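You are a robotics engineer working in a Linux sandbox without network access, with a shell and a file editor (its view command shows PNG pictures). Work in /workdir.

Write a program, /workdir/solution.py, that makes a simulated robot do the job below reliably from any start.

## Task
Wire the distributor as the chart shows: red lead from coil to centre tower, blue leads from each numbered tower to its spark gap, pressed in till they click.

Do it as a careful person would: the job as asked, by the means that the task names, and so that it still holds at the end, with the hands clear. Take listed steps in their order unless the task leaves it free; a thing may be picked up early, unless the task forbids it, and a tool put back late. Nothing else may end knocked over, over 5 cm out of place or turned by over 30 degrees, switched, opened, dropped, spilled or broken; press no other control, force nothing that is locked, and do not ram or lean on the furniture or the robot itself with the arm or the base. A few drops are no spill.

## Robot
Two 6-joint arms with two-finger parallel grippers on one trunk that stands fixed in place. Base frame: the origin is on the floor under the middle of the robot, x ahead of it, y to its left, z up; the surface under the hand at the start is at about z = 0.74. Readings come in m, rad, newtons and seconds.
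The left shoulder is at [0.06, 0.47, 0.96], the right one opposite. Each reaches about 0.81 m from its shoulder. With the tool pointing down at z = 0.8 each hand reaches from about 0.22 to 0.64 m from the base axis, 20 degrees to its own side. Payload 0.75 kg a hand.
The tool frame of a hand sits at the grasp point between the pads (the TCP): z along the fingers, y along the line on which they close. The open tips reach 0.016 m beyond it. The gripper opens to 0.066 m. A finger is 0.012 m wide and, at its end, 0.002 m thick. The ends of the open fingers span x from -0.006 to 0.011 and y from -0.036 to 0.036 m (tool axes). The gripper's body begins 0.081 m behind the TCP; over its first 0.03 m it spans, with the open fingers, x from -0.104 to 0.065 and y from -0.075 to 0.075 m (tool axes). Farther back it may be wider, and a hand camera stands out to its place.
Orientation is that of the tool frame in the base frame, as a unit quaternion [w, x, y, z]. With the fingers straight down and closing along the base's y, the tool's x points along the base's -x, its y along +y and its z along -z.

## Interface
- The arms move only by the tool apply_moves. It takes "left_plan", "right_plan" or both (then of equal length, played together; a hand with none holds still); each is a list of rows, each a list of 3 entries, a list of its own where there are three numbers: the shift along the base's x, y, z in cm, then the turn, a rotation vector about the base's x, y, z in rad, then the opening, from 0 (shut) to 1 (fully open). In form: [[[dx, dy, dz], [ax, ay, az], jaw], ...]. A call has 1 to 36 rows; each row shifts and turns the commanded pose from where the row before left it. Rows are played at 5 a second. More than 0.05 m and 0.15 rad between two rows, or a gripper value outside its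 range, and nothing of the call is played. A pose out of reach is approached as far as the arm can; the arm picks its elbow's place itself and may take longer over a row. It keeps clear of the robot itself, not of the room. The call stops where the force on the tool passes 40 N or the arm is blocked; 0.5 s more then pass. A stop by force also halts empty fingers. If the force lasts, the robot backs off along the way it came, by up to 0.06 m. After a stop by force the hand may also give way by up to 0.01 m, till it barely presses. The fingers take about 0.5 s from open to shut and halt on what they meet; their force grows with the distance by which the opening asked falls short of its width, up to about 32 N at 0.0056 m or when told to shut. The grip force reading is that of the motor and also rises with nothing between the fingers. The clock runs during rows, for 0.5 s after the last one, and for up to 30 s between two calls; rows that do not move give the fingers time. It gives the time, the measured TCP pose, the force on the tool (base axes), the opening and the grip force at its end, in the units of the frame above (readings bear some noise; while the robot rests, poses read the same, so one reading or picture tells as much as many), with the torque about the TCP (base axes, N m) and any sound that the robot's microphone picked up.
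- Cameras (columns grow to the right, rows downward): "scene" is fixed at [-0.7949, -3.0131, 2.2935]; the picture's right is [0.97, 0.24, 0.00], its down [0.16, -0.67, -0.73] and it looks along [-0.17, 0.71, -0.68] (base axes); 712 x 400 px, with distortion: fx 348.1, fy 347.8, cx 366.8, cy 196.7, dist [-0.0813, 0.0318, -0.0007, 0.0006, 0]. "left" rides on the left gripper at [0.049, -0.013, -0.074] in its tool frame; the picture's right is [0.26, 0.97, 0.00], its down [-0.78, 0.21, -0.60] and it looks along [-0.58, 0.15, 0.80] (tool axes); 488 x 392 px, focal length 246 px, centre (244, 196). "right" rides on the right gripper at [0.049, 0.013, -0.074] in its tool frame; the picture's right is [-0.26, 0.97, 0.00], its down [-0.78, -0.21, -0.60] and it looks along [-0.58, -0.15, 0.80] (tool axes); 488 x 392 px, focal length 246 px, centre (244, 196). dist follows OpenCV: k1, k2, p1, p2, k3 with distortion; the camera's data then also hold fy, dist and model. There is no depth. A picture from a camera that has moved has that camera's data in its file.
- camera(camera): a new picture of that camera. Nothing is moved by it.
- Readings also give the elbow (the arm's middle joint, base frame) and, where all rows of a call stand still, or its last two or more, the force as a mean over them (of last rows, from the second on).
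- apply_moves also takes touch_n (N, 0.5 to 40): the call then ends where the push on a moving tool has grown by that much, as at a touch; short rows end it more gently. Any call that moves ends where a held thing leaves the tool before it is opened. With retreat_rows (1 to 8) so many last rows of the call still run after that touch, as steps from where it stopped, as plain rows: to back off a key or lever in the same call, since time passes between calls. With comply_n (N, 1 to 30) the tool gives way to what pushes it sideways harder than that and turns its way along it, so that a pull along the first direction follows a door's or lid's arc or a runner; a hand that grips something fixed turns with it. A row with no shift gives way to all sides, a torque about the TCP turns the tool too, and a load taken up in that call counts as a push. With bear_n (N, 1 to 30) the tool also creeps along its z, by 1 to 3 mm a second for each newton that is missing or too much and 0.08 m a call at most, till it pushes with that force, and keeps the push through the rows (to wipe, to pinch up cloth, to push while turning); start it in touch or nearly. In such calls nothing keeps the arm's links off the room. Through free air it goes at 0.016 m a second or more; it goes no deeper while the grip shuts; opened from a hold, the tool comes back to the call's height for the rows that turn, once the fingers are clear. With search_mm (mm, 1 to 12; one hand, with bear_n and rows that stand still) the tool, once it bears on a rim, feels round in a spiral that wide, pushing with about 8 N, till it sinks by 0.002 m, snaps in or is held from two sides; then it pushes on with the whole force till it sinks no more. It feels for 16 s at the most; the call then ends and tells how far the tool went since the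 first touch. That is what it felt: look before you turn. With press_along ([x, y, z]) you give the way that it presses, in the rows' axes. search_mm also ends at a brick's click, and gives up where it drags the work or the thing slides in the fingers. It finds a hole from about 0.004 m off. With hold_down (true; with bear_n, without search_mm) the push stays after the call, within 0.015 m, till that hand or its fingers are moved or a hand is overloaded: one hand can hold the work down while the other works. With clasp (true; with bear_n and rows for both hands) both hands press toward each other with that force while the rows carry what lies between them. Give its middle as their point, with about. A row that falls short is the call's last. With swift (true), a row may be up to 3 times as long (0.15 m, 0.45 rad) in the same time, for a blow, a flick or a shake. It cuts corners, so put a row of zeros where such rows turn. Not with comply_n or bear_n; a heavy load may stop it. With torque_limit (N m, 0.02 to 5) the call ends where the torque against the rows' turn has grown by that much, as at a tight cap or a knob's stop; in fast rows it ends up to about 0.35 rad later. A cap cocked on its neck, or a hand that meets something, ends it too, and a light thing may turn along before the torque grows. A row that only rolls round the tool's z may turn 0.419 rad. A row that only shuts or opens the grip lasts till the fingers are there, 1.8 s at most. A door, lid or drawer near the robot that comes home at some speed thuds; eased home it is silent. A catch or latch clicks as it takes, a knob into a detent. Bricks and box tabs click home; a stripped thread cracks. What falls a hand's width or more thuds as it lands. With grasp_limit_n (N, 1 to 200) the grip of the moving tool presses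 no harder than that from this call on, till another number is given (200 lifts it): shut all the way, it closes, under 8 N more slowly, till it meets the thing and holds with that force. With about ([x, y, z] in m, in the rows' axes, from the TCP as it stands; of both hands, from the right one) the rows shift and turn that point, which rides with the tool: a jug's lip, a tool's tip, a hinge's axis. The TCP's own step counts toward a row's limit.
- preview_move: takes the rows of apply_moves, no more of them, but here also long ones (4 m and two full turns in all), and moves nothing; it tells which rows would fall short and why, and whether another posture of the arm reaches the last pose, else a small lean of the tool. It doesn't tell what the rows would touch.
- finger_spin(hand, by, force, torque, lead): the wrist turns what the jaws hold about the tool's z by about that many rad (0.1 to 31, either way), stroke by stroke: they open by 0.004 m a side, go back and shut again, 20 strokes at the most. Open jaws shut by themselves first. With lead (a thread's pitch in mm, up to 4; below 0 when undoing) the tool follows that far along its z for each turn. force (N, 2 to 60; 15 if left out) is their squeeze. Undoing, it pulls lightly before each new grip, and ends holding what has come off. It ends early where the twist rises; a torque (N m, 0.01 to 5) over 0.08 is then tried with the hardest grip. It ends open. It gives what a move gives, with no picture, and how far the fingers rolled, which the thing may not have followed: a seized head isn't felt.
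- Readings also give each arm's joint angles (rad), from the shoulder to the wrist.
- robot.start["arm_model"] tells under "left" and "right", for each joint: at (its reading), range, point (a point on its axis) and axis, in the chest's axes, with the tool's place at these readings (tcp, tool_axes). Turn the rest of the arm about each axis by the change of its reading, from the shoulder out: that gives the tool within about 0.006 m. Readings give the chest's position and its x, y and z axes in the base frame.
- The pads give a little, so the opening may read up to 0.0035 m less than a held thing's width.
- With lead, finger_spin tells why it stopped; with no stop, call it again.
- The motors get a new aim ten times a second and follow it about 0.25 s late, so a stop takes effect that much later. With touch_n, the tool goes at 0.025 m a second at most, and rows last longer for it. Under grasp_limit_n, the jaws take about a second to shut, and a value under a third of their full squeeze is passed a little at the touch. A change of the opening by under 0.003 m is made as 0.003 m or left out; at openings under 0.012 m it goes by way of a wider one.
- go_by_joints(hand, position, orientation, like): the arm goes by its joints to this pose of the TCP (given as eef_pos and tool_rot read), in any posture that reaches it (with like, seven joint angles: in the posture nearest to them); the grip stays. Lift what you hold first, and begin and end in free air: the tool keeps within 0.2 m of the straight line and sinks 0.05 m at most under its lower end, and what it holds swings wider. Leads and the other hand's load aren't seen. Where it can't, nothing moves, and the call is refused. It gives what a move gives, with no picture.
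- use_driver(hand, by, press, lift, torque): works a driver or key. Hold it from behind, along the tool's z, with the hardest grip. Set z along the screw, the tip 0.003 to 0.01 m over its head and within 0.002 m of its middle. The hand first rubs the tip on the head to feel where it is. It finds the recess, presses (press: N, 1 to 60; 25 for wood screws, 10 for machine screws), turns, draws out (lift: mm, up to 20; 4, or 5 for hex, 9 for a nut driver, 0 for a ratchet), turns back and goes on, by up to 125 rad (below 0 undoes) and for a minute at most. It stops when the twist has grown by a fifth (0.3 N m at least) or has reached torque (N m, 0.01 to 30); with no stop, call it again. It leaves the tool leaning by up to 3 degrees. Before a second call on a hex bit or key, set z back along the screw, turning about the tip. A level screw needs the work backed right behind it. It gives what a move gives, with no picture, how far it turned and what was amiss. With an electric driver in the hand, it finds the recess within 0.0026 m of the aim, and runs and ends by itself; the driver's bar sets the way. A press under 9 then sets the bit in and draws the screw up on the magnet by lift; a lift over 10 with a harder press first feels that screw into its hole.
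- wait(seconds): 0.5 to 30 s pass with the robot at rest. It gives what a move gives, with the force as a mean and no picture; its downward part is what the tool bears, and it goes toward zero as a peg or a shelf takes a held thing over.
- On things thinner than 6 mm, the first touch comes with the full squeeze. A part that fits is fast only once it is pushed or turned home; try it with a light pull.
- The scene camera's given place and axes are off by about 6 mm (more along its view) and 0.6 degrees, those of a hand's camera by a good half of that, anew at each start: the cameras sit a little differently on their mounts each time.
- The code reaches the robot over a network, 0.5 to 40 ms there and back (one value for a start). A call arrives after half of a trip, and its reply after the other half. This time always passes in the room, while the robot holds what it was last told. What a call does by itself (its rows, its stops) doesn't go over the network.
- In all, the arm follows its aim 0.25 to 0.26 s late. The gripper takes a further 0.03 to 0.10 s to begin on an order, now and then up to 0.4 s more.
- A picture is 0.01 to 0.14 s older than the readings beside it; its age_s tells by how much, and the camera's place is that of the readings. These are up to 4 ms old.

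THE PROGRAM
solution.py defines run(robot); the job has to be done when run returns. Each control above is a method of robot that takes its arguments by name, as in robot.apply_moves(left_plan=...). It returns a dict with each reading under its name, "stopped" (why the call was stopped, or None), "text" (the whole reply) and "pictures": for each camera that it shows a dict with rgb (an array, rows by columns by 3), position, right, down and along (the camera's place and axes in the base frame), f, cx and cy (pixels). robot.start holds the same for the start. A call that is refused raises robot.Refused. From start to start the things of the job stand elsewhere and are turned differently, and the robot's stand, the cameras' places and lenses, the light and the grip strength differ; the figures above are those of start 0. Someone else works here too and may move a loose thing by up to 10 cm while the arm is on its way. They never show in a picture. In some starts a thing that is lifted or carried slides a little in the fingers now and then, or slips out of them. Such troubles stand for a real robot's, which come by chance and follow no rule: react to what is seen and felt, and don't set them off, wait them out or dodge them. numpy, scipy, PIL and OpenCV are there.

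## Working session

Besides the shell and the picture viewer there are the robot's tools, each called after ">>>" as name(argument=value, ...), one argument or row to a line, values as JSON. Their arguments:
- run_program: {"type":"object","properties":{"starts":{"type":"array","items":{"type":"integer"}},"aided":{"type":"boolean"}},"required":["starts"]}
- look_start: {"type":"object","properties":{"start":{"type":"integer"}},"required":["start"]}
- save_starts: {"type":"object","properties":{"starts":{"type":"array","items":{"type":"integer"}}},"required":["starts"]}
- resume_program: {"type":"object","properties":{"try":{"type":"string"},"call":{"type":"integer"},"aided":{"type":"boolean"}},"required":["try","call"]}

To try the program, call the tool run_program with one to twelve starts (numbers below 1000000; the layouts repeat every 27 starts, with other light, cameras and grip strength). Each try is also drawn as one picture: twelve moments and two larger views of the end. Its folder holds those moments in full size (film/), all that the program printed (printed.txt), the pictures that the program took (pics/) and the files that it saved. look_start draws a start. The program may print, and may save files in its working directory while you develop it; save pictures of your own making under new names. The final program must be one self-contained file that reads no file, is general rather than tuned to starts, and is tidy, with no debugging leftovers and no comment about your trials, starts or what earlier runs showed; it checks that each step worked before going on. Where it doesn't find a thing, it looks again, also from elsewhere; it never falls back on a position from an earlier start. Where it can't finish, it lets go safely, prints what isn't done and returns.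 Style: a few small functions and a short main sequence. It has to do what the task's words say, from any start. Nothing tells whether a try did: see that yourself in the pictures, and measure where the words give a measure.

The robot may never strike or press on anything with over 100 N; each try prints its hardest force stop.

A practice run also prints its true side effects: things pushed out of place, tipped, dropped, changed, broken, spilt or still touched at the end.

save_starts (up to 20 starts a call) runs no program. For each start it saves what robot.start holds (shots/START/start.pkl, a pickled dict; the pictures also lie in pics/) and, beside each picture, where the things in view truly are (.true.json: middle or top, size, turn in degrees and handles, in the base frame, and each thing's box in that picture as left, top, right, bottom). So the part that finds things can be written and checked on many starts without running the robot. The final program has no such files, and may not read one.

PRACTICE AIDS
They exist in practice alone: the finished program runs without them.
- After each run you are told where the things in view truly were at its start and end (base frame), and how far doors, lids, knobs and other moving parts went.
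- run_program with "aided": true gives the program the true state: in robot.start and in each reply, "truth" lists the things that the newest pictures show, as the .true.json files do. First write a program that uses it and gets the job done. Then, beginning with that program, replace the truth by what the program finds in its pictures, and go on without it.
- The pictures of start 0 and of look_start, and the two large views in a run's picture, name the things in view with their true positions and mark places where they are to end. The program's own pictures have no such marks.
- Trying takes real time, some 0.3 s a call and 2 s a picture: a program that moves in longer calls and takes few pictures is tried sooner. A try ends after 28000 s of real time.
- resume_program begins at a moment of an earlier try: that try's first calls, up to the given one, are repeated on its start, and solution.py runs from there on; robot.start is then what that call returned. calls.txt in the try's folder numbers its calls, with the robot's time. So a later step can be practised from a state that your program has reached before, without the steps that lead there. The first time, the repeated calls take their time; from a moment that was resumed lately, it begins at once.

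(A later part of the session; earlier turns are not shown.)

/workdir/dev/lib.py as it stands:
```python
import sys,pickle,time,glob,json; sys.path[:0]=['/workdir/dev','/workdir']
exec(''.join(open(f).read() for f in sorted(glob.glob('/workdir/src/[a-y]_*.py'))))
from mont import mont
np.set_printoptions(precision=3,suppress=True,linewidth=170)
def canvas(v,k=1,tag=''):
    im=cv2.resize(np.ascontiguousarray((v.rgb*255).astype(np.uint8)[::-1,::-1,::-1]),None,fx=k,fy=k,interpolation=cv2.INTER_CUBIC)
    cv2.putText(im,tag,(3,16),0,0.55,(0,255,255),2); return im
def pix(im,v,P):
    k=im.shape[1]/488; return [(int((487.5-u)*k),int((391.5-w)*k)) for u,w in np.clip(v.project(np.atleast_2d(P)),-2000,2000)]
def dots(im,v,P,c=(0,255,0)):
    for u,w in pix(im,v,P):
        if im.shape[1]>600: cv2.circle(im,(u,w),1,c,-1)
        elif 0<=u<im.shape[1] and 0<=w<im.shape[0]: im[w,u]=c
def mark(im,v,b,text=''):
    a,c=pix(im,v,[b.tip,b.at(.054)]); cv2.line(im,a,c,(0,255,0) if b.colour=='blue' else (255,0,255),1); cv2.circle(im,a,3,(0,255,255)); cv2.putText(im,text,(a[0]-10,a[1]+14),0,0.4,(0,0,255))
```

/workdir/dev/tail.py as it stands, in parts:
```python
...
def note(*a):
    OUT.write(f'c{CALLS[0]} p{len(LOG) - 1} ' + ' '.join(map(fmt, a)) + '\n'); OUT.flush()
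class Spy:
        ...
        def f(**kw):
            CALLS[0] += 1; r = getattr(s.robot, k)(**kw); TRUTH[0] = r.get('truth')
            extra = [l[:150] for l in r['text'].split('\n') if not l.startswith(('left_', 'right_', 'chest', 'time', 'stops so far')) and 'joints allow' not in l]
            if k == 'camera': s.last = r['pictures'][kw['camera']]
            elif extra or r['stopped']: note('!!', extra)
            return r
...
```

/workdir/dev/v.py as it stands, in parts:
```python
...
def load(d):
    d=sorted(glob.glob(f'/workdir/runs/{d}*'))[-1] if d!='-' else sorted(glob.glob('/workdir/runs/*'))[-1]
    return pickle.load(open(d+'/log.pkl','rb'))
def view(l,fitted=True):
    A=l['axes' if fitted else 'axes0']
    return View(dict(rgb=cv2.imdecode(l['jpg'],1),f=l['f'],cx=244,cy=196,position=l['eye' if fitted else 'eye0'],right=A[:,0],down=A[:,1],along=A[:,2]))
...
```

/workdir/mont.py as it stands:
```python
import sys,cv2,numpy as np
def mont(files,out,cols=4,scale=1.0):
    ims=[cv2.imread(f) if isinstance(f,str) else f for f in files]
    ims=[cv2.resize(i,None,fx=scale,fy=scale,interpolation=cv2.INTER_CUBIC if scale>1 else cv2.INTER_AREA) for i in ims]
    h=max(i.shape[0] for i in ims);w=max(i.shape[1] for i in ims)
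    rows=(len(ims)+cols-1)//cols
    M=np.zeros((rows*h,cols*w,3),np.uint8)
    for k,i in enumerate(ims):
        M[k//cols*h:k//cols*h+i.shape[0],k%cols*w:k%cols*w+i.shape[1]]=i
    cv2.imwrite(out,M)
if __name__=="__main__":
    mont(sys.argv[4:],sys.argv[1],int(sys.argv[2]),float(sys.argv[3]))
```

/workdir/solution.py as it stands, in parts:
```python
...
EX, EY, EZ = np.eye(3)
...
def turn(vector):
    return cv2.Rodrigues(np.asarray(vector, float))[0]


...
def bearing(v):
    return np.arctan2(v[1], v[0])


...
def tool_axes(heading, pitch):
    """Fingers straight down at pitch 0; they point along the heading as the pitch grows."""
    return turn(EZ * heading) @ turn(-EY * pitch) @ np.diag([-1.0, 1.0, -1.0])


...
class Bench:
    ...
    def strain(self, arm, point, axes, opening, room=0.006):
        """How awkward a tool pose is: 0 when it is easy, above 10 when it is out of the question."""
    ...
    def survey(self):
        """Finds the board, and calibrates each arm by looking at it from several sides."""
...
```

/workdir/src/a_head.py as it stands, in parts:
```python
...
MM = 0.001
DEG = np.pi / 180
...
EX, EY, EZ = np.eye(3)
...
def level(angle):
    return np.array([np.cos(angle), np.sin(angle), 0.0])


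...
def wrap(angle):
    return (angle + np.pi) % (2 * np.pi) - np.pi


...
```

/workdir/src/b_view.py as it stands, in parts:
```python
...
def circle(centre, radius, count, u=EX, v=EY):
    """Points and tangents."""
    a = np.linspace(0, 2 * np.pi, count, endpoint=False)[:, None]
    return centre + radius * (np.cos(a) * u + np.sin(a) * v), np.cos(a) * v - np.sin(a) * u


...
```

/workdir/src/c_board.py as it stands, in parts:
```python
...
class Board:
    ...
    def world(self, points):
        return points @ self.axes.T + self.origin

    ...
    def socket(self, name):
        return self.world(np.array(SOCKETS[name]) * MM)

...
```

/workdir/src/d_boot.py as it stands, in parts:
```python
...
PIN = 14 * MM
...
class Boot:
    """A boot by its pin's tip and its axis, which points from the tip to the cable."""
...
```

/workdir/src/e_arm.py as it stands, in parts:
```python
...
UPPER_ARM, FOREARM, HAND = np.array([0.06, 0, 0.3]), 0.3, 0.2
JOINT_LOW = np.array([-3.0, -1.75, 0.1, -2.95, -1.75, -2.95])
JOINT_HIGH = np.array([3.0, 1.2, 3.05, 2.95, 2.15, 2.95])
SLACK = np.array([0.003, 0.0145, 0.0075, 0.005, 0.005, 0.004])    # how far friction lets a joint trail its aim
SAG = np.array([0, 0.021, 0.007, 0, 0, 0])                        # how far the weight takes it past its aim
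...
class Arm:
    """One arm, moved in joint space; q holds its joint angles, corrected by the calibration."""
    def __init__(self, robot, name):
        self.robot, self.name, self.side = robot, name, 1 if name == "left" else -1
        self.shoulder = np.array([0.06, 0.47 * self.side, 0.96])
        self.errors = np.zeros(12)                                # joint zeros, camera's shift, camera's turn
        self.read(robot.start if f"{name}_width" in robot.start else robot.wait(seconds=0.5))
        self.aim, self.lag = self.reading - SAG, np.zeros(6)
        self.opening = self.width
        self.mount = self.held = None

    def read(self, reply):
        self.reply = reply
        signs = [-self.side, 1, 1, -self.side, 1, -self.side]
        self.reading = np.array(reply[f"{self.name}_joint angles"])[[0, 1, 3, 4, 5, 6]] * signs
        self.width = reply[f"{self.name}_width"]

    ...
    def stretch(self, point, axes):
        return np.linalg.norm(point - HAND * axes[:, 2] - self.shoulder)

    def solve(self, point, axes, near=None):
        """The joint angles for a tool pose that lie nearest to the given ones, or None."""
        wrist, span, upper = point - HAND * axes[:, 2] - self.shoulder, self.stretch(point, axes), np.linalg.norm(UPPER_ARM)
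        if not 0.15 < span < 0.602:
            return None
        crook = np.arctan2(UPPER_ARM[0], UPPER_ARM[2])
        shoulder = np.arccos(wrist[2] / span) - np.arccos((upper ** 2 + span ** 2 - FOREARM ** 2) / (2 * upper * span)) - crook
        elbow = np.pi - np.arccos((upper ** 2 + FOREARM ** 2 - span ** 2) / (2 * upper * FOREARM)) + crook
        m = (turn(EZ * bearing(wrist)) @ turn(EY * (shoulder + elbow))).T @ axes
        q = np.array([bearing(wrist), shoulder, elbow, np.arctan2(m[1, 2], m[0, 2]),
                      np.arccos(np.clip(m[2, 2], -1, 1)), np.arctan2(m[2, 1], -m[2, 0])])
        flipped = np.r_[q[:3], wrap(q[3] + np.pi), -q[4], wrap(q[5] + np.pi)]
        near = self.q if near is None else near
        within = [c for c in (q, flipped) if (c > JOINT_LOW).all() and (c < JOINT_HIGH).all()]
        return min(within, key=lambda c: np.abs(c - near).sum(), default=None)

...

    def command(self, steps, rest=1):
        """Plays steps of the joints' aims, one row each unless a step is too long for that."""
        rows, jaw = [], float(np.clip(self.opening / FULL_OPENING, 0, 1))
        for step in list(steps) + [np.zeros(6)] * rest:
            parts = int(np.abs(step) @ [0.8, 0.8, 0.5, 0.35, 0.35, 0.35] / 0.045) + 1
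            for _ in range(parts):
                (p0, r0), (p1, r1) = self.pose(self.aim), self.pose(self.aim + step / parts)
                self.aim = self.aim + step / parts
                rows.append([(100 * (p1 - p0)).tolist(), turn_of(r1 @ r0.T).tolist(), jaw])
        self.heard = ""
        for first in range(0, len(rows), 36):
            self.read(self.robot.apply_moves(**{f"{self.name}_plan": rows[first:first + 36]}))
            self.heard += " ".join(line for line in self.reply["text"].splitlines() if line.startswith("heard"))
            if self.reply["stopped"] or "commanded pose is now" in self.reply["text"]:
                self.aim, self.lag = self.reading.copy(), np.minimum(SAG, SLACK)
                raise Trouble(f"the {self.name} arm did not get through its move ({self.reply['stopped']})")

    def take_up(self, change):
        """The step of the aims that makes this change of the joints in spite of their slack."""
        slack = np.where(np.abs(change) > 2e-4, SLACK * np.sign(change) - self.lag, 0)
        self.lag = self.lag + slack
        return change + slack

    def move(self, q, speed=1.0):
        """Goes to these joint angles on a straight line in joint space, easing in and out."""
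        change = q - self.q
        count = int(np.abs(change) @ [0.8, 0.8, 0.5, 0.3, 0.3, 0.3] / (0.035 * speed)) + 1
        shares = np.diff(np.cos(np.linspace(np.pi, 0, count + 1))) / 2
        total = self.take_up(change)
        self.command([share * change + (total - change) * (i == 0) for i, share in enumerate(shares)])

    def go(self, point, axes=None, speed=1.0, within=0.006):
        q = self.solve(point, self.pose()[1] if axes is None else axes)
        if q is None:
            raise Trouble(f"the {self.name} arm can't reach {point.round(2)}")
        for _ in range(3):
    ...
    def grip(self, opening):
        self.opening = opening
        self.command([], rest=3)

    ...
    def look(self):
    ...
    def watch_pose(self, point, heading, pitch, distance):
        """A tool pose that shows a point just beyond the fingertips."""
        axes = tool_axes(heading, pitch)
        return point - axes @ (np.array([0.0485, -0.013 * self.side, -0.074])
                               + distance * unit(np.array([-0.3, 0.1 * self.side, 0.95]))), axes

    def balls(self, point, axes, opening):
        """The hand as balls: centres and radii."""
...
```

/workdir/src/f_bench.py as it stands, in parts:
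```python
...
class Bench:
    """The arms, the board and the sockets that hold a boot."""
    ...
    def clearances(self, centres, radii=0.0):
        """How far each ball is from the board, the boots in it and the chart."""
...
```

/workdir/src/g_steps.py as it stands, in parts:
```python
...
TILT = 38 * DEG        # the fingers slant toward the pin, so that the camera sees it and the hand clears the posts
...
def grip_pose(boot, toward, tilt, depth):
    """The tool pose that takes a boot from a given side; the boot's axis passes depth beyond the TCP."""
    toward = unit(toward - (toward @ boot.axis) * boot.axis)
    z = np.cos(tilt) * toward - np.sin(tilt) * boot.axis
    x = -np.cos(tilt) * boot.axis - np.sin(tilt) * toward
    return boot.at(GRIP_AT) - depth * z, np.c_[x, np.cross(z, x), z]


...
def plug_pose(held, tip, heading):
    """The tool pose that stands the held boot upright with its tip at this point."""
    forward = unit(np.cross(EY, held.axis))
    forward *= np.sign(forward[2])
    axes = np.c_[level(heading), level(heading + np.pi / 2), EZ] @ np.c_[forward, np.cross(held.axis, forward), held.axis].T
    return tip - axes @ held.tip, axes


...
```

```bash
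cd /workdir && python dev/v.py 016_start5 32,33,39,40,46,47,48,49,50 3 1.2; python - <<'E'
import pickle,numpy as np
np.set_printoptions(precision=2,suppress=True)
for r,ids in (('016_start7',range(0,12)),('016_start5',(25,26,32,33,39,40,46,47,48,49,50))):
    log=pickle.load(open(f'/workdir/runs/{r}/log.pkl','rb'))
    for i in ids: print(i,log[i]['call'],log[i]['arm'],log[i]['reading'])
E
grep -v '^ \|^Trace' runs/016_start7/notes.txt | cut -c1-200 | tail -n +5
```

```text
0 9 left [-1.02 -0.01  1.62  0.08  1.46 -0.68]
1 11 left [-1.07 -0.13  2.05  0.38  0.74 -0.56]
2 14 left [-1.54  0.29  1.93  1.09  1.09 -1.96]
3 17 left [-1.01 -0.19  2.72  2.73  0.36 -2.75]
4 20 left [-0.24 -0.02  2.23  2.29 -0.89 -1.33]
5 32 right [ 1.04 -0.01  1.62 -0.09  1.46  0.7 ]
6 34 right [ 1.18  0.32  1.14 -0.12  1.61  0.99]
7 36 right [ 1.24  0.4   1.35 -0.38  0.99  0.71]
8 39 right [ 1.54  0.81  1.02 -0.93  1.33  1.65]
9 42 right [ 1.25  0.23  2.16 -2.01  0.41  2.22]
10 45 right [ 0.66  0.2   1.91 -2.21 -0.61  1.65]
11 62 left [-0.57  0.83  0.15  0.92 -1.81  1.7 ]
25 104 left [-0.47  0.48  1.83 -1.51  0.5   2.17]
26 108 left [-0.81  0.52  1.49 -2.26 -0.4   2.01]
32 130 left [-1.01  0.06  2.08 -1.91 -0.49  1.52]
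33 133 left [-0.13 -0.61  2.64 -1.29  0.78  1.76]
39 152 left [-0.1   0.66  1.9  -0.36  1.24 -0.26]
40 161 left [-0.69  0.4   1.94 -1.68  0.38  2.01]
46 184 left [-0.68  0.5   1.93 -1.77  0.4   2.1 ]
47 189 left [-0.56  0.28  2.23 -1.9   0.51  2.34]
48 191 left [-0.53  0.52  1.98 -1.93  0.47  2.06]
49 193 left [-0.56  0.61  1.94 -2.15  0.5   2.28]
50 198 left [-0.6   0.69  1.83 -2.14  0.45  2.23]
c49 p10 board [0.431 0.088 0.74 ] 0.42 10 [ 1.8 -0.5  0.3 -4.7  0.5 -2.3] [-0.4  3.6 -1.9] [-0.3 -0.7  0.4  1.9 -0.8  2.5] [ 1.2 -4.4  0.7]
c49 p10 ===== coil
c50 p10 !! (left hand out of reach, approached as far as the arm can: row 25 (row 25: joint 4 at its end (1 is at the shoulder); short by 0.011 m and 0.052 rad))
c51 p10 !! (left hand out of reach, approached as far as the arm can: row 1 (row 1: joint 4 at its end (1 is at the shoulder); short by 0.008 m and 0.035 rad))
c52 p10 !! (left hand out of reach, approached as far as the arm can: row 2 (row 2: joint 4 at its end (1 is at the shoulder); short by 0.007 m and 0.052 rad))
c54 p10 !! (left hand out of reach, approached as far as the arm can: row 31 (row 31: the arm is stretched; short by 0.007 m and 0.07 rad))
c55 p10 !! (left hand out of reach, approached as far as the arm can: row 2 (row 2: the arm is stretched; short by 0.007 m and 0.07 rad))
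c56 p10 !! (left hand out of reach, approached as far as the arm can: row 11 (row 11: joint 5 at its end (1 is at the shoulder); short by 0.006 m and 0.017 rad))
c57 p10 !! (left hand out of reach, approached as far as the arm can: row 3 (row 3: joint 5 at its end (1 is at the shoulder); short by 0.003 m and 0.0 rad))
c58 p10 !! (left hand out of reach, approached as far as the arm can: row 1 (row 1: joint 5 at its end (1 is at the shoulder); short by 0.008 m and 0.017 rad))
c59 p10 !! (left hand out of reach, approached as far as the arm can: row 1 (row 1: joint 5 at its end (1 is at the shoulder); short by 0.006 m and 0.017 rad))
c60 p10 !! (left hand out of reach, approached as far as the arm can: row 23 (row 23: joint 5 at its end (1 is at the shoulder); short by 0.003 m and 0.017 rad))
c63 p11 !! (left hand out of reach, approached as far as the arm can: row 6 (row 6: joint 5 at its end (1 is at the shoulder); short by 0.004 m and 0.017 rad))
c64 p11 !! (left hand out of reach, approached as far as the arm can: row 1 (row 1: joint 5 at its end (1 is at the shoulder); short by 0.003 m and 0.017 rad))
c65 p11 !! (left hand out of reach, approached as far as the arm can: row 1 (row 1: joint 3 at its end (1 is at the shoulder); short by 0.003 m and 0.017 rad))
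c66 p11 !! (left hand out of reach, approached as far as the arm can: row 1 (row 1: joint 3 at its end (1 is at the shoulder); short by 0.004 m and 0.017 rad))
c67 p11 !! (left hand out of reach, approached as far as the arm can: row 4 (row 4: joint 3 at its end (1 is at the shoulder); short by 0.003 m and 0.017 rad))
c68 p11 !! (left hand out of reach, approached as far as the arm can: row 1 (row 1: joint 3 at its end (1 is at the shoulder); short by 0.004 m and 0.017 rad))
c69 p11 !! (left hand out of reach, approached as far as the arm can: row 6 (row 6: the arm is stretched; short by 0.009 m and 0.035 rad))
c70 p11 !! (left hand out of reach, approached as far as the arm can: row 1 (row 1: the arm is stretched; short by 0.006 m and 0.017 rad))
c71 p11 !! (left hand out of reach, approached as far as the arm can: row 3 (row 3: the arm is stretched; short by 0.003 m and 0.0 rad))
c72 p11 !! (left hand out of reach, approached as far as the arm can: row 1 (row 1: the arm is stretched; short by 0.009 m and 0.017 rad))
c73 p11 !! (left hand out of reach, approached as far as the arm can: row 1 (row 1: the arm is stretched; short by 0.009 m and 0.035 rad))
c74 p11 !! (left hand out of reach, approached as far as the arm can: row 2 (row 2: the arm is stretched; short by 0.007 m and 0.017 rad))
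c76 p12 !! (left hand out of reach, approached as far as the arm can: row 4 (row 4: the arm is stretched; short by 0.004 m and 0.017 rad))
c77 p12 !! (left hand out of reach, approached as far as the arm can: row 1 (row 1: the arm is stretched; short by 0.005 m and 0.017 rad))
c78 p12 !! (left hand out of reach, approached as far as the arm can: row 23 (row 23: joint 5 at its end (1 is at the shoulder); short by 0.007 m and 0.035 rad))
c79 p12 !! (left hand out of reach, approached as far as the arm can: row 2 (row 2: joint 5 at its end (1 is at the shoulder); short by 0.006 m and 0.017 rad))
c80 p12 !! (left hand out of reach, approached as far as the arm can: row 3 (row 3: joint 5 at its end (1 is at the shoulder); short by 0.004 m and 0.017 rad))
c81 p12 !! (left hand out of reach, approached as far as the arm can: row 1 (row 1: joint 5 at its end (1 is at the shoulder); short by 0.008 m and 0.052 rad))
c82 p12 !! (left hand out of reach, approached as far as the arm can: row 5 (row 5: the arm is stretched; short by 0.004 m and 0.035 rad))
c83 p12 !! (left hand out of reach, approached as far as the arm can: row 5 (row 5: the arm is stretched; short by 0.003 m and 0.017 rad))
c84 p12 !! (left hand out of reach, approached as far as the arm can: row 1 (row 1: the arm is stretched; short by 0.009 m and 0.035 rad))
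c85 p12 !! (left hand out of reach, approached as far as the arm can: row 3 (row 3: joint 5 at its end (1 is at the shoulder); short by 0.011 m and 0.035 rad))
c87 p13 ()
c87 p13 Traceback (most recent call last):
ValueError: max() iterable argument is empty
```

View /workdir/pics/a.png

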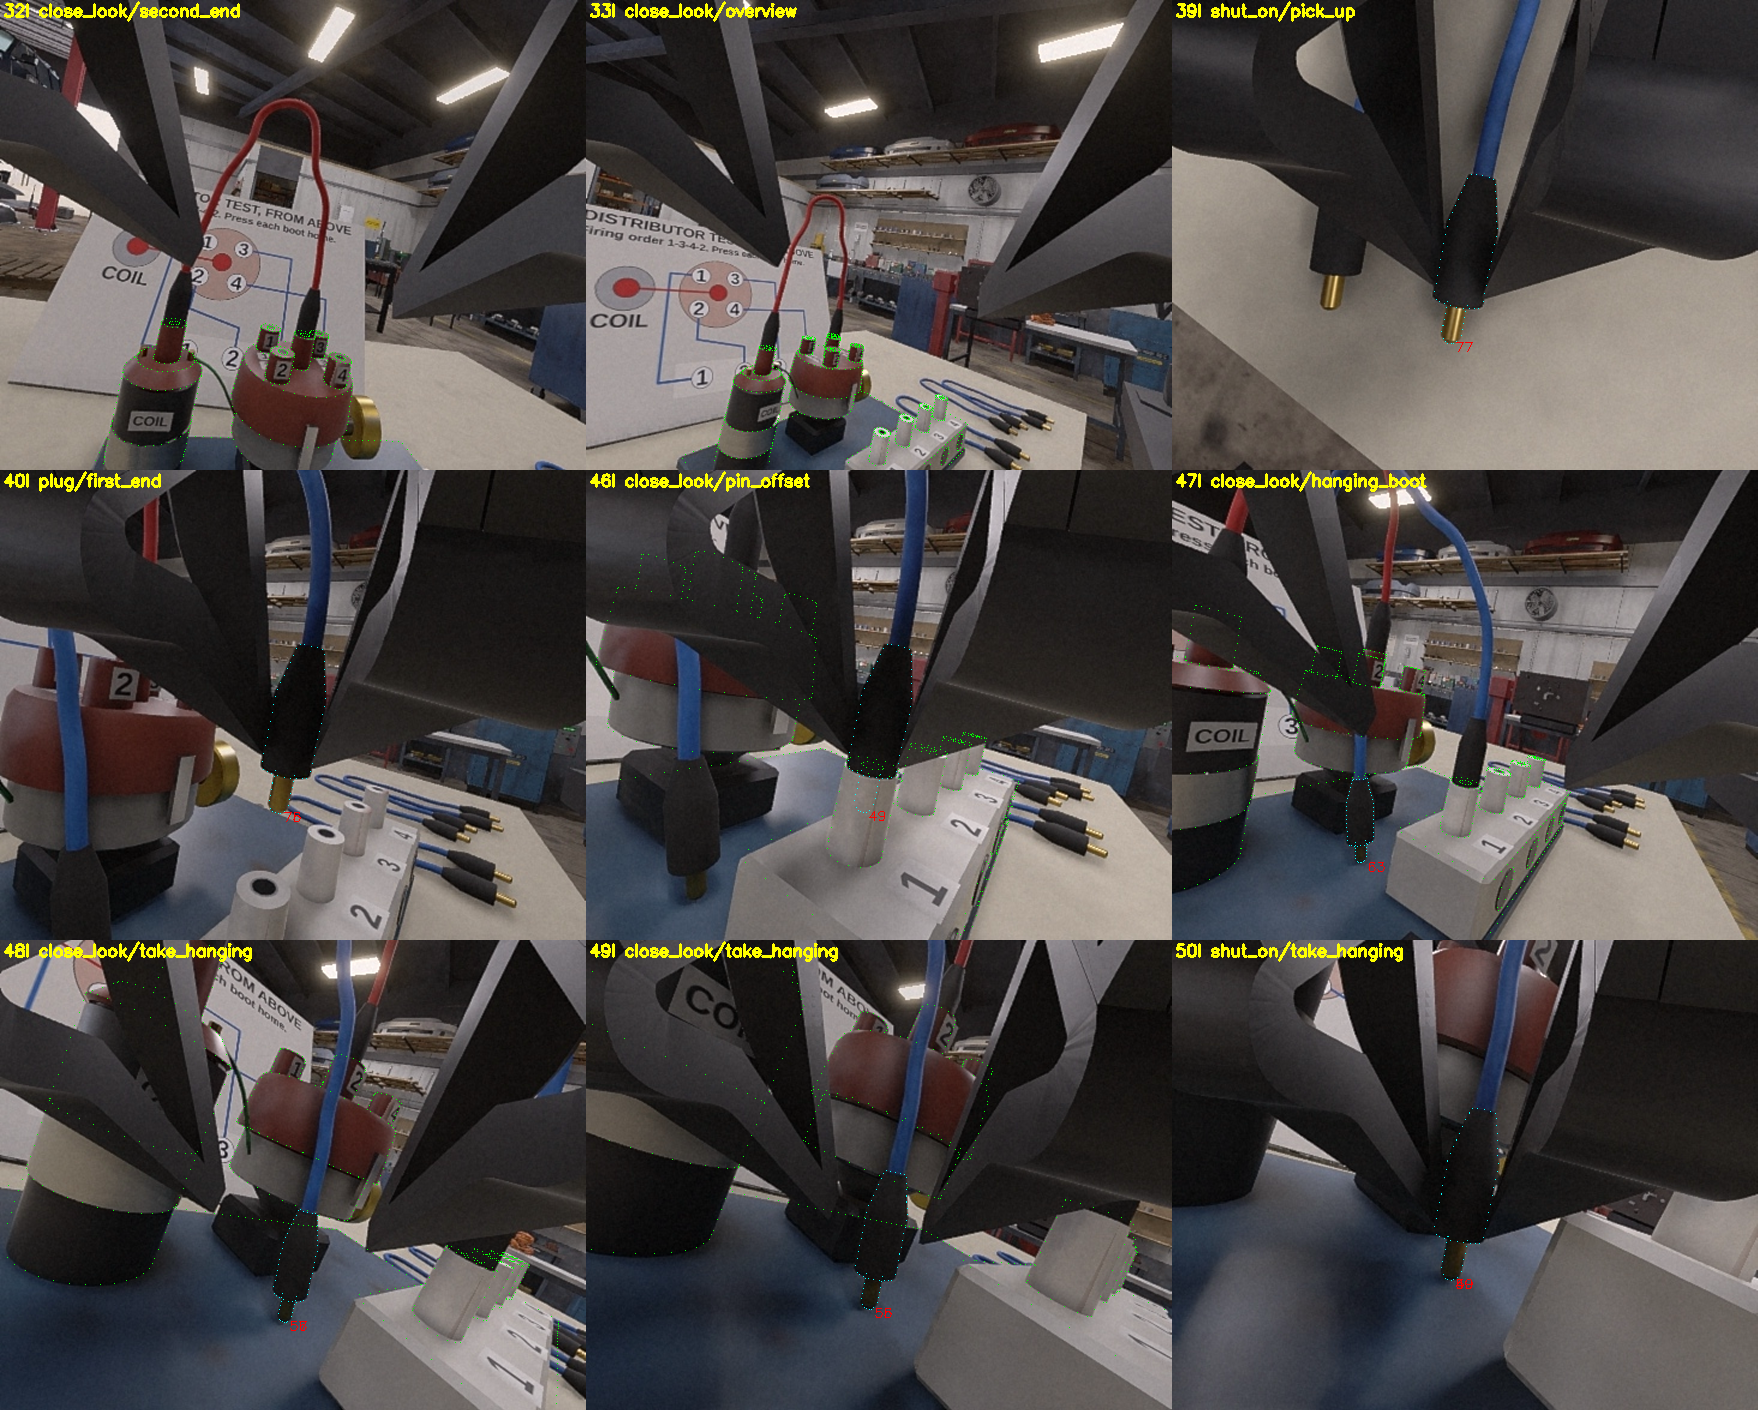

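```bash
cd /workdir && cat > dev/feas.py <<'E'
from lib import *
lay=pickle.load(open('/workdir/dev/layouts.pkl','rb'))
def mkarm(side):
    a=Arm.__new__(Arm); a.side=side; a.name='left' if side>0 else 'right'; a.shoulder=np.array([.06,.47*side,.96]); a.errors=np.zeros(12); a.reading=np.array([-.7*side,.3,1.8,0,1,0]); a.held=None; return a
def mkbench(i):
    b=Bench.__new__(Bench); b.left,b.right=mkarm(1),mkarm(-1); o=lay[i][0]; b.board=Board(o[0],o[1],0); b.plugged=[]; return b
HELD=Boot(np.array([.0208,0,.025]),np.array([-.788,0,-.616]))
if __name__=='__main__':
  org=np.array([lay[i][0][:2] for i in range(27)]); print(org.round(2).tolist())
  def code(b,arm,pose,op):
    q=arm.solve(*pose)
    if q is None: return 'R'
    if q[4]<0: q=np.r_[q[:3],wrap(q[3]+np.pi),-q[4],wrap(q[5]+np.pi)]
    c,r=arm.balls(*pose,op); cl=b.clearances(c,r).min()
    if cl<0: return 'X'
    if abs(q[3])>2.7 or abs(q[5])>2.95: return 'W'
    if q[4]<.2: return 's'
    if arm.stretch(*pose)>.59: return 'r'
    if cl<.004: return 'x'
    return '+' if q[3]>0 else '-'
  H=np.arange(-120,121,5)
  ids=[int(np.argmin(org@d)) for d in ([1,1],[1,-1],[-1,1],[-1,-1])]+[5]
  print(' '*26+''.join('|' if h%30==0 else ' ' for h in H),'(-120..120)')
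  plugged=[]
  for name,side,hang in (('coil',1,(26,80,126)),('centre tower',1,None),('gap 1',1,(-8,50,40)),('tower 1',1,None),('gap 2',-1,(-11,-39,40)),('tower 2',-1,None),('gap 3',-1,(-11,-92,40)),('tower 3',-1,None),('gap 4',-1,(-11,-145,40)),('tower 4',-1,None)):
    for i in ids:
        b=mkbench(i); b.plugged=plugged; top=b.board.socket(name)
        row=lambda arm,f,op:''.join(code(b,arm,f(h*DEG),op) for h in H)
        s=f'{name:12s} {org[i].round(2)}'.ljust(26)+row(b.left if side>0 else b.right,lambda h:plug_pose(HELD,top-PIN*EZ,h),.022)
        if hang:
            b.plugged=plugged+[name]; boot=Boot(b.board.world(np.array(hang)*MM)-.027*EZ,EZ)
            s+='  hang '+row(b.left if side>0 else b.right,lambda h:grip_pose(boot,level(h),TILT,.008),.028)
        else: s+=' other '+row(b.left if side<0 else b.right,lambda h:plug_pose(HELD,top-PIN*EZ,h),.022)
        print(s)
    plugged=plugged+[name]
E
python dev/feas.py
```

```text
[[0.44, 0.04], [0.43, -0.02], [0.38, 0.08], [0.43, -0.07], [0.48, -0.07], [0.48, 0.04], [0.39, 0.08], [0.43, 0.08], [0.48, 0.14], [0.38, 0.14], [0.44, 0.14], [0.44, 0.08], [0.47, 0.03], [0.38, 0.04], [0.38, 0.04], [0.43, 0.08], [0.43, 0.09], [0.42, -0.02], [0.38, -0.06], [0.43, -0.06], [0.43, 0.03], [0.49, -0.06], [0.49, 0.03], [0.44, -0.01], [0.39, -0.05], [0.48, -0.06], [0.38, 0.08]]
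                          |     |     |     |     |     |     |     |     | (-120..120)
coil         [ 0.38 -0.06]Xx-----------ssss++++++++++++++++rRRRRRRRRRRRRRRR  hang -xXXXXXXXXXXXsWsxxxxxxxxxxxxxXXXXRRRRRRRRRRRRRRRR
coil         [0.38 0.14]  Xx----------------WW+++++++++++++++++++++++++++RR  hang -xXXXXXXXXXXXxxxWWWxxxxxxxxxxXXXXXXXXXXXXXXxXXXXR
coil         [ 0.49 -0.06]RRr------------sss++++++++++++rRRRRRRRRRRRRRRRRRR  hang RRXXXXXXXXXXXxsssxxxxxxxxxxxrRRRRRRRRRRRRRRRRRRRR
coil         [0.48 0.14]  Xx----------------sWs++++++++++++++++++++rRRRRRRR  hang -xXXXXXXXXXXXxxxxxWWxxxxxxxxxXXXXXXXXXXXXRRRRRRRR
coil         [0.48 0.04]  Xx--------------ssss++++++++++++++++rRRRRRRRRRRRR  hang -xXXXXXXXXXXXxxsWssxxxxxxxxxxXXXXXXXRRRRRRRRRRRRR
centre tower [ 0.38 -0.06]XxXXXXXX----sss++++++++++++RRRRRRRRRRRRRRRRRRRRRR other RRRRRRRRRRRRRRRr----------------ssss+++++++++++xX
centre tower [0.38 0.14]  XxXXXXXX-------sWs+++++++++++++++++++++++RRRRRRRR other RRRRRRRRRRRRRRRRRRRRRRRRRRRRRRr-----++++++rRRRRRR
centre tower [ 0.49 -0.06]RRRRRRXX-------++++++++rRRRRRRRRRRRRRRRRRRRRRRRRR other RRRRRRRRRRRRRRRRRRRr-----------sss++++++++++++rRR
centre tower [0.48 0.14]  XxXXXXXX--------ssss+++++++++++++++rRRRRRRRRRRRRR other RRRRRRRRRRRRRRRRRRRRRRRRRRRRRRRRRRRRRRRRRRRRRRRRR
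centre tower [0.48 0.04]  RRXXXXXX------ssss++++++++++++rRRRRRRRRRRRRRRRRRR other RRRRRRRRRRRRRRRRRRRRRRRRRr--------++++++++rRRRRRR
gap 1        [ 0.38 -0.06]-----------WW+++++++++++++++++rRRRRRRRRRRRRRRRRRR  hang XXXXXXXXXXxxWXXXXXXXXXXXXXXXXXRRRRRRRRRRRRRRRRRRR
gap 1        [0.38 0.14]  -------------WWWW++++++++++++++++++++++++++++++xR  hang XXXXXXXXXXxxxXXXXXXXXXXXXXXXXXXXXXXXXXXXXXXXXXXXX
gap 1        [ 0.49 -0.06]------------sWss++++++++++++RRRRRRRRRRRRRRRRRRRRR  hang RRXXXXXXXXxxxXXXXXXXXXXXXXXRRRRRRRRRRRRRRRRRRRRRR
gap 1        [0.48 0.14]  ---------------WWW++++++++++++++++++++++++rRRRRRR  hang XXXXXXXXXXxxxXXXXXXXXXXXXXXXXXXXXXXXXXXXRRRRRRRRR
gap 1        [0.48 0.04]  --------------WW+++++++++++++++++++RRRRRRRRRRRRRR  hang XXXXXXXXXXxxxXXXXXXXXXXXXXXXXXXXXXRRRRRRRRRRRRRRR
tower 1      [ 0.38 -0.06]XXXXXXXXXXxxXXXXXxxxXXXXXXXXRRRRRRRRRRRRRRRRRRRRR other RRRRRRRRRRRRRRRRRRrxXXXXXXXXXXXXsssXXXXXXXXXXXXXX
tower 1      [0.38 0.14]  XXXXXXXXXXxxXXXXXWsxXXXXXXXXXXXXxxxXXXXXXXRRRRRRR other RRRRRRRRRRRRRRRRRRRRRRRRRRRRRRRRRRRXXXRRRRRRRRRRR
tower 1      [ 0.49 -0.06]RRRRRRRXXXxxXXXXXxxxXXXXXRRRRRRRRRRRRRRRRRRRRRRRR other RRRRRRRRRRRRRRRRRRRRRXXXXXXXXXXXxxxXXXXXXXXXRRRRR
tower 1      [0.48 0.14]  RXXXXXXXXXxxXXXXXsssXXXXXXXXXXXXxxxXRRRRRRRRRRRRR other RRRRRRRRRRRRRRRRRRRRRRRRRRRRRRRRRRRRRRRRRRRRRRRRR
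tower 1      [0.48 0.04]  RRXXXXXXXXxxXXXXXsxxXXXXXXXXXXXRRRRRRRRRRRRRRRRRR other RRRRRRRRRRRRRRRRRRRRRRRRRRRRXXXXxxxXXXXXRRRRRRRRR
gap 2        [ 0.38 -0.06]RRRRRRRRXXXXXXXXXx----------------WWW++++++++++++  hang RRRRRRRRRRRXXXXXXXXXXXXXXXXXXXXXXXXXXXXXXXXXXXXXX
gap 2        [0.38 0.14]  RRRRRRRRRRRRRRRRRRRRRRRRR-----------ssss+++++++++  hang RRRRRRRRRRRRRRRRRRRRRRRRRXXXXXXXXXXXXXXXXXXXXXXXR
gap 2        [ 0.49 -0.06]RRRRRRRRRRRRXXXXXx---------------WW++++++++++++++  hang RRRRRRRRRRRRRRRXXXXXXXXXXXXXXXXXXXXXXXXXXXXXXXXXX
gap 2        [0.48 0.14]  RRRRRRRRRRRRRRRRRRRRRRRRRR--------ssss++++++++rRR  hang RRRRRRRRRRRRRRRRRRRRRRRRRRRRXXXXXXXXXXXXXXXRRRRRR
gap 2        [0.48 0.04]  RRRRRRRRRRRRRRRRRRR--------------ssWs++++++++++++  hang RRRRRRRRRRRRRRRRRRRRRXXXXXXXXXXXXXXXXXXXXXXXXXXXR
tower 2      [ 0.38 -0.06]RRRRRRRRRRRRRRRRr----------------ssssxXXXXXXXXXXX other XXXx-XXXXXXxssss+++++++++++++rRRRRRRRRRRRRRRRRRRR
tower 2      [0.38 0.14]  RRRRRRRRRRRRRRRRRRRRRRRRRRRRRRRrr--xxxXXXXXRRRRRR other XXXx-XXXXXXx----W++++++++++++++++++xxxXXXXXXRRRRR
tower 2      [ 0.49 -0.06]RRRRRRRRRRRRRRRRRRRr------------sssxxxXXXXXXXXXRR other RRRr-XXXXXXx---+++++++++++rRRRRRRRRRRRRRRRRRRRRRR
tower 2      [0.48 0.14]  RRRRRRRRRRRRRRRRRRRRRRRRRRRRRRRRRRRRRRRRRRRRRRRRR other XXXx-XXXXXXx----sWss+++++++++++++++xxxXRRRRRRRRRR
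tower 2      [0.48 0.04]  RRRRRRRRRRRRRRRRRRRRRRRRRRr--------xxxXXXXXXRRRRR other XXXx-XXXXXXx--ssss++++++++++++++rRRRRRRRRRRRRRRRR
gap 3        [ 0.38 -0.06]RRRXXXXXXXXXXXXXXx---------------WWWW++++++++++++  hang RRRRRXXXXXXXXXXXXXXXXXXXXXXXXXXXXXXXXXXXXXxx+++++
gap 3        [0.38 0.14]  RRRRRRRRRRRRRRRRRRRRR---------------sWs++++++++++  hang RRRRRRRRRRRRRRRRRRRRRRXXXXXXXXXXXXXXXXXXXXxx+++++
gap 3        [ 0.49 -0.06]RRRRRRRRXXXXXXXXXx-------------WWW+++++++++++++++  hang RRRRRRRRRRRXXXXXXXXXXXXXXXXXXXXXXXXXXXXXXXxx+++++
gap 3        [0.48 0.14]  RRRRRRRRRRRRRRRRRRRRRRr----------sssss+++++++++++  hang RRRRRRRRRRRRRRRRRRRRRRRRXXXXXXXXXXXXXXXXXXxx++RRR
gap 3        [0.48 0.04]  RRRRRRRRRRRRRRRXXx----------------WW+++++++++++++  hang RRRRRRRRRRRRRRRRRXXXXXXXXXXXXXXXXXXXXXXXXXxx+++++
tower 3      [ 0.38 -0.06]RRRRRRRRRRRRRRRXXXXXXXXXXXXXXxxssWss++++++++XXXXX other RRXXXXXXXXXXXXXXXXXXXXXXXRRRRRRRRRRRRRRRRRRRRRRRR
tower 3      [0.38 0.14]  RRRRRRRRRRRRRRRRRRRRRRRRRRRRXrxx----++++++rRRRRRR other XXXXXXXXXXXXXXXXXXXXXXXXXXXXXxxx++++++rRRRRRRRRRR
tower 3      [ 0.49 -0.06]RRRRRRRRRRRRRRRRRRXXXXXXXXXXXxxsss++++++++++XXRRR other RRRRRRRRRXXXXXXXXXXXXRRRRRRRRRRRRRRRRRRRRRRRRRRRR
tower 3      [0.48 0.14]  RRRRRRRRRRRRRRRRRRRRRRRRRRRRRRRRRRRRRRRRRRRRRRRRR other RRXXXXXXXXXXXXXXXXXXXXXXXXXXXxxx+rRRRRRRRRRRRRRRR
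tower 3      [0.48 0.04]  RRRRRRRRRRRRRRRRRRRRRRRRXXXXXxxx--++++++++rRRRRRR other RRRRXXXXXXXXXXXXXXXXXXXXXXXXRRRRRRRRRRRRRRRRRRRRR
gap 4        [ 0.38 -0.06]RXXXXXXXXXXXXXXXXx--------------WWWW+++++++++++++  hang XXXXXXXXXXXXXXXXXXXXXXXXXXXXXXXXXXXXXXxxxx+++++++
gap 4        [0.38 0.14]  RRRRRRRRRRRRRRRRRr------------------WW+++++++++++  hang RRRRRRRRRRRRRRRRRRXXXXXXXXXXXXXXXXXXXXxxxx+++++++
gap 4        [ 0.49 -0.06]RRRRXXXXXXXXXXXXXx------------WWWW+++++++++++++++  hang RRRRRRRRXXXXXXXXXXXXXXXXXXXXXXXXXXXXXXxxxx+++++++
gap 4        [0.48 0.14]  RRRRRRRRRRRRRRRRRRR--------------sWWs++++++++++++  hang RRRRRRRRRRRRRRRRRRRRXXXXXXXXXXXXXXXXXXxxxx++++++R
gap 4        [0.48 0.04]  RRRRRRRRRRRRXXXXXx---------------WW++++++++++++++  hang RRRRRRRRRRRRRRXXXXXXXXXXXXXXXXXXXXXXXXxxxx+++++++
tower 4      [ 0.38 -0.06]RRRRRRRRRRRRRXXXXXx-------------ssWs++++++++++++x other XXXXXXXXXXXXXXXXXXx+++++++RRRRRRRRRRRRRRRRRRRRRRR
tower 4      [0.38 0.14]  RRRRRRRRRRRRRRRRRRRRRRRRRRRr---------++++++++rRRR other XXXXXXXXXXXXXXXXXXx+++++++++++++++++++++rRRRRRRRR
tower 4      [ 0.49 -0.06]RRRRRRRRRRRRRRRRRXx------------ssss+++++++++++++r other RRRRRRXXXXXXXXXXXXx+++rRRRRRRRRRRRRRRRRRRRRRRRRRR
tower 4      [0.48 0.14]  RRRRRRRRRRRRRRRRRRRRRRRRRRRRRRrr---+++rrRRRRRRRRR other XXXXXXXXXXXXXXXXXXs++++++++++++++++rRRRRRRRRRRRRR
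tower 4      [0.48 0.04]  RRRRRRRRRRRRRRRRRRRRRRr-----------s++++++++++rRRR other RXXXXXXXXXXXXXXXXXx++++++++++rRRRRRRRRRRRRRRRRRRR
```

```bash
cd /workdir && python - <<'E'
s=open('src/e_arm.py').read()
a=s.index('    def solve('); b=s.index('    def command(')
s=s[:a]+'''    def solve(self, point, axes):
        """The joint angles for a tool pose, or None. The wrist is always bent the same way, so it never flips."""
        wrist, span, upper = point - HAND * axes[:, 2] - self.shoulder, self.stretch(point, axes), np.linalg.norm(UPPER_ARM)
        if not 0.15 < span < 0.602:
            return None
        crook = np.arctan2(UPPER_ARM[0], UPPER_ARM[2])
        shoulder = np.arccos(wrist[2] / span) - np.arccos((upper ** 2 + span ** 2 - FOREARM ** 2) / (2 * upper * span)) - crook
        elbow = np.pi - np.arccos((upper ** 2 + FOREARM ** 2 - span ** 2) / (2 * upper * FOREARM)) + crook
        m = (turn(EZ * bearing(wrist)) @ turn(EY * (shoulder + elbow))).T @ axes
        q = np.array([bearing(wrist), shoulder, elbow, np.arctan2(m[1, 2], m[0, 2]),
                      np.arccos(np.clip(m[2, 2], -1, 1)), np.arctan2(m[2, 1], -m[2, 0])])
        return q if (q > JOINT_LOW).all() and (q < JOINT_HIGH).all() else None

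    def place(self, offset, q=None):
        """Where a point is that rides with the tool."""
        point, axes = self.pose(q)
        return point + axes @ offset

    def jacobian(self, offset, q=None, joints=6):
        """How a point that rides with the tool moves with each joint."""
        q = self.q if q is None else q
        return (np.array([self.place(offset, q + step) for step in 1e-5 * np.eye(6)[:joints]]) - self.place(offset, q)).T / 1e-5

    def path(self, start, goal, speed=1.0):
        """Joint angles on the way between two: the wrist turns evenly while the fingertips go straight."""
        count = int(np.abs(goal - start) @ [0.6, 0.6, 0.4, 0.2, 0.3, 0.1] / (0.025 * speed)) + 1
        first, last = self.place(TIPS, start), self.place(TIPS, goal)
        path = []
        for share in (1 - np.cos(np.linspace(0, np.pi, count + 1)[1:])) / 2:
            q = start + share * (goal - start)
            for _ in range(3):
                slope = self.jacobian(TIPS, q, 3)
                miss = first + share * (last - first) - self.place(TIPS, q)
                q[:3] += np.linalg.solve(slope.T @ slope + 0.002 * np.eye(3), slope.T @ miss)
            path.append(np.clip(q, JOINT_LOW, JOINT_HIGH))
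        return path[:-1] + [goal]

'''+s[b:]
a=s.index('    def move('); b=s.index('    def go(')
s=s[:a]+'''    def move(self, q, speed=1.0):
        self.command([self.take_up(step) for step in np.diff([self.q, *self.path(self.q, q, speed)], axis=0)])

    def reset(self, point, axes):
        """Goes to a pose in free air from any posture, and so learns exactly where the joints are aimed."""
        q, (*xyz, w) = self.solve(point, axes), Rotation.from_matrix(axes).as_quat()
        self.read(self.robot.go_by_joints(hand=self.name, position=point.tolist(), orientation=[w, *xyz],
                                          like=np.insert(q * self.signs, 2, 0).tolist()))
        self.aim = q
        self.lag = np.clip(q + SAG - self.reading, -SLACK, SLACK)

'''+s[b:]
s=s.replace('''        signs = [-self.side, 1, 1, -self.side, 1, -self.side]
''','').replace('[[0, 1, 3, 4, 5, 6]] * signs','[[0, 1, 3, 4, 5, 6]] * self.signs')
s=s.replace('''        self.errors = np.zeros(12)  ''','''        self.signs = np.array([-self.side, 1, 1, -self.side, 1, -self.side])
        self.errors = np.zeros(12)  ''')
s=s.replace('''JOINT_LOW = np.array([-3.0, -1.75, 0.1, -2.95, -1.75, -2.95])
JOINT_HIGH = np.array([3.0, 1.2, 3.05, 2.95, 2.15, 2.95])''','''TIPS = np.array([0.01, 0, 0.015])
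JOINT_LOW = np.array([-3.0, -1.75, 0.36, -2.75, 0.14, -2.9])
JOINT_HIGH = np.array([3.0, 1.2, 3.0, 2.75, 2.15, 2.9])''')
open('src/e_arm.py','w').write(s)
E
cat > dev/x2.py <<'E'

def run(robot):
    bench = Bench(robot); L, R = bench.left, bench.right
    note(robot.start['arm_model']['left'])
    for arm in (L, R):
        arm.reset(np.array([0.24, 0.47 * arm.side, 1.04]), tool_axes(-0.3 * arm.side, 15 * DEG)); note('reset', ((arm.reading - arm.aim) * 1e3).round(), arm.reply['time'], arm.reply['text'][:100].replace('\n', ' '))
    bench.survey()
    for p, h, pitch in (((.5, .1, 1.0), -30, 45), ((.55, 0, 1.0), -40, 52), ((.35, .2, .9), -70, 52), ((.3, .3, .85), 0, -38)):
        q = L.solve(np.array(p), tool_axes(h * DEG, pitch * DEG))
        if q is None: note('none'); continue
        L.move(q, 1.5); note('at', q, 'miss', ((L.q - q) * 1e3).round())
        for s in (1, -1):
            L.move(L.q + s * .06, .5); note('   r-aim', s, ((L.reading - L.aim) * 1e3).round())
    L.opening = .016; L.go(np.array([.30, .05, 1.02]), tool_axes(-60 * DEG, 52 * DEG)); L.grip(.016)
    pl, al = L.pose(); pickle.dump((pl, al), open('hand.pkl', 'wb'))
    for h, pitch, d in ((30, 70, .3), (70, 80, .3), (110, 70, .3), (40, 30, .33), (20, 95, .3)):
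        pose = R.watch_pose(pl - .07 * al[:, 2], h * DEG, pitch * DEG, d)
        if bench.strain(R, *pose, .066, .02) < 10: R.go(*pose, 1.5); R.look(); note('looked', h, pitch)
E
cat src/[a-g]_*.py dev/x2.py dev/tail.py > solution.py
```

```text
(no output)
```

>>> run_program(
  starts=[7],
  aided=true,
)

```text
start 7: the program ran to its end; ended at 378 s after 82 calls; force stops 0; side effects: none; picture: runs/017_start7/film.png
truly, at the start (base frame, m): red ignition lead middle [0.325, 0.287, 0.747]; lead boot middle [0.26, 0.26, 0.748], turned -108.0 degrees; lead boot middle [0.285, 0.2, 0.748], turned -99.0 degrees; blue ignition lead middle [0.508, 0.418, 0.744]; lead boot middle [0.384, 0.431, 0.748], turned -86.0 degrees; lead boot middle [0.387, 0.388, 0.748], turned -86.0 degrees; blue ignition lead middle [0.409, -0.151, 0.744]; lead boot middle [0.29, -0.116, 0.748], turned -96.0 degrees; lead boot middle [0.285, -0.16, 0.748], turned -96.0 degrees; blue ignition lead middle [0.381, -0.254, 0.744]; lead boot middle [0.266, -0.207, 0.748], turned -102.0 degrees; lead boot middle [0.257, -0.25, 0.748], turned -102.0 degrees; blue ignition lead middle [0.401, -0.438, 0.744]; lead boot middle [0.305, -0.36, 0.748], turned -119.0 degrees; lead boot middle [0.284, -0.398, 0.748], turned -119.0 degrees
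truly, at the end (base frame, m): red ignition lead middle [0.325, 0.287, 0.747]; blue ignition lead middle [0.508, 0.418, 0.744]; lead boot middle [0.384, 0.431, 0.748], turned -86.0 degrees; lead boot middle [0.387, 0.388, 0.748], turned -86.0 degrees; blue ignition lead middle [0.409, -0.151, 0.744]; lead boot middle [0.29, -0.116, 0.748], turned -96.0 degrees; lead boot middle [0.285, -0.16, 0.748], turned -96.0 degrees; blue ignition lead middle [0.381, -0.254, 0.744]; lead boot middle [0.266, -0.207, 0.748], turned -102.0 degrees; blue ignition lead middle [0.401, -0.438, 0.744]; lead boot middle [0.305, -0.36, 0.748], turned -119.0 degrees
```

```bash
cd /workdir && cut -c1-900 runs/017_start7/notes.txt; cat > dev/t1.py <<'E'
from feas import *
from v import load,view
log=load('017'); pl,al=pickle.load(open('runs/017_start7/hand.pkl','rb')); L=mkarm(1); ims=[]
for l in [l for l in log if l['tag'].startswith('run/')]:
    v=view(l); im=canvas(v,2.5); im=(255*(im/255.)**.6).astype(np.uint8); c,r=L.balls(pl,al,.016)
    for cc,rr in zip(c,r): cv2.circle(im,pix(im,v,cc)[0],int(2.5*v.f*rr/((cc-v.eye)@v.axes[:,2])),(0,255,0),1)
    u,w=pix(im,v,pl-.08*al[:,2])[0]; im=np.pad(im,((400,400),(400,400),(0,0))); ims.append(im[w+400-300:w+400+300,u+400-320:u+400+320])
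mont(ims,'pics/a.png',3,1)
E
python dev/t1.py
```

```text
c0 p-1 {'at': [1.0465, 0.18902, 0.0, 1.26816, 0.00227, 1.70222, 1.04301], 'range': [[-3.05433, 3.05433], [-1.81514, 1.22173], [0.0, 0.0], [0.03491, 3.10669], [-3.05433, 3.05433], [-1.8326, 2.19911], [-3.05433, 3.05433]], 'point': [[0.06, 0.47, -0.0481], [0.06, 0.47, 0.0], [0.06, 0.47, 0.0], [0.1175, 0.3706, 0.2835], [0.217, 0.1985, 0.3061], [0.2667, 0.1125, 0.3175], [0.2656, 0.114, 0.2128]], 'axis': [[0.0, 0.0, -1.0], [0.8657, 0.5006, 0.0], [0.0, 0.0, 0.0], [0.8657, 0.5006, 0.0], [-0.4973, 0.8601, -0.1134], [0.8658, 0.5003, -0.0022], [0.0108, -0.0143, 0.9998]], 'slides': [False, False, False, False, False, False, False], 'tcp': [0.2646, 0.1154, 0.1178], 'tool_axes': [[-0.9999, 0.003, 0.0101], [0.0031, 0.9999, 0.0142], [-0.01, 0.0143, -0.9998]]}
c1 p-1 reset [-2.  9. -1.  6.  6.  3.] 2.00 time: 2.0 left_eef_pos: [0.2394, 0.4706, 1.0383] left_tool_rot: [0.122, 0.15, 0.981, -0.019] left_co
c2 p-1 reset [-0.  9. -1. -2.  6.  1.] 3.90 time: 3.9 left_eef_pos: [0.2393, 0.4704, 1.0381] left_tool_rot: [0.122, 0.15, 0.981, -0.019] left_co
c48 p10 at [-0.8  0.3  1.6  0.3  0.5 -0.4] miss [-6. 35. -1. -4. -1. -2.]
c49 p10    r-aim 1 [-1.  7.  3. -1. -5.  0.]
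c50 p10    r-aim -1 [ 4. 33. 17. -2. -0. -1.]
c51 p10 at [-0.785  0.629  1.089  0.137  0.522 -0.172] miss [  2.   7.  -4. -11.   2.  20.]
c52 p10    r-aim 1 [  1.  15.  -8. -13.   3.   4.]
c53 p10    r-aim -1 [ 6. 43. 11. -2.  3. 11.]
c56 p10 at [-0.5  0.1  2.4 -1.7  0.6  2.2] miss [  3. -12.  -3.  12.  10.  -4.]
c57 p10    r-aim 1 [ 3. 10. -3.  1.  2.  6.]
c58 p10    r-aim -1 [ 6. 29. 11.  9.  7.  0.]
c61 p10 at [-0.4  0.4  1.9 -0.3  1.5 -0.3] miss [ 2. 10. -2. -2. -4.  7.]
c62 p10    r-aim 1 [ 0.  8. -2. -2. -8. -0.]
c63 p10    r-aim -1 [ 5. 32. 10.  4. -0.  5.]
c72 p11 looked 30 70
c77 p12 looked 110 70
c82 p13 looked 20 95
```

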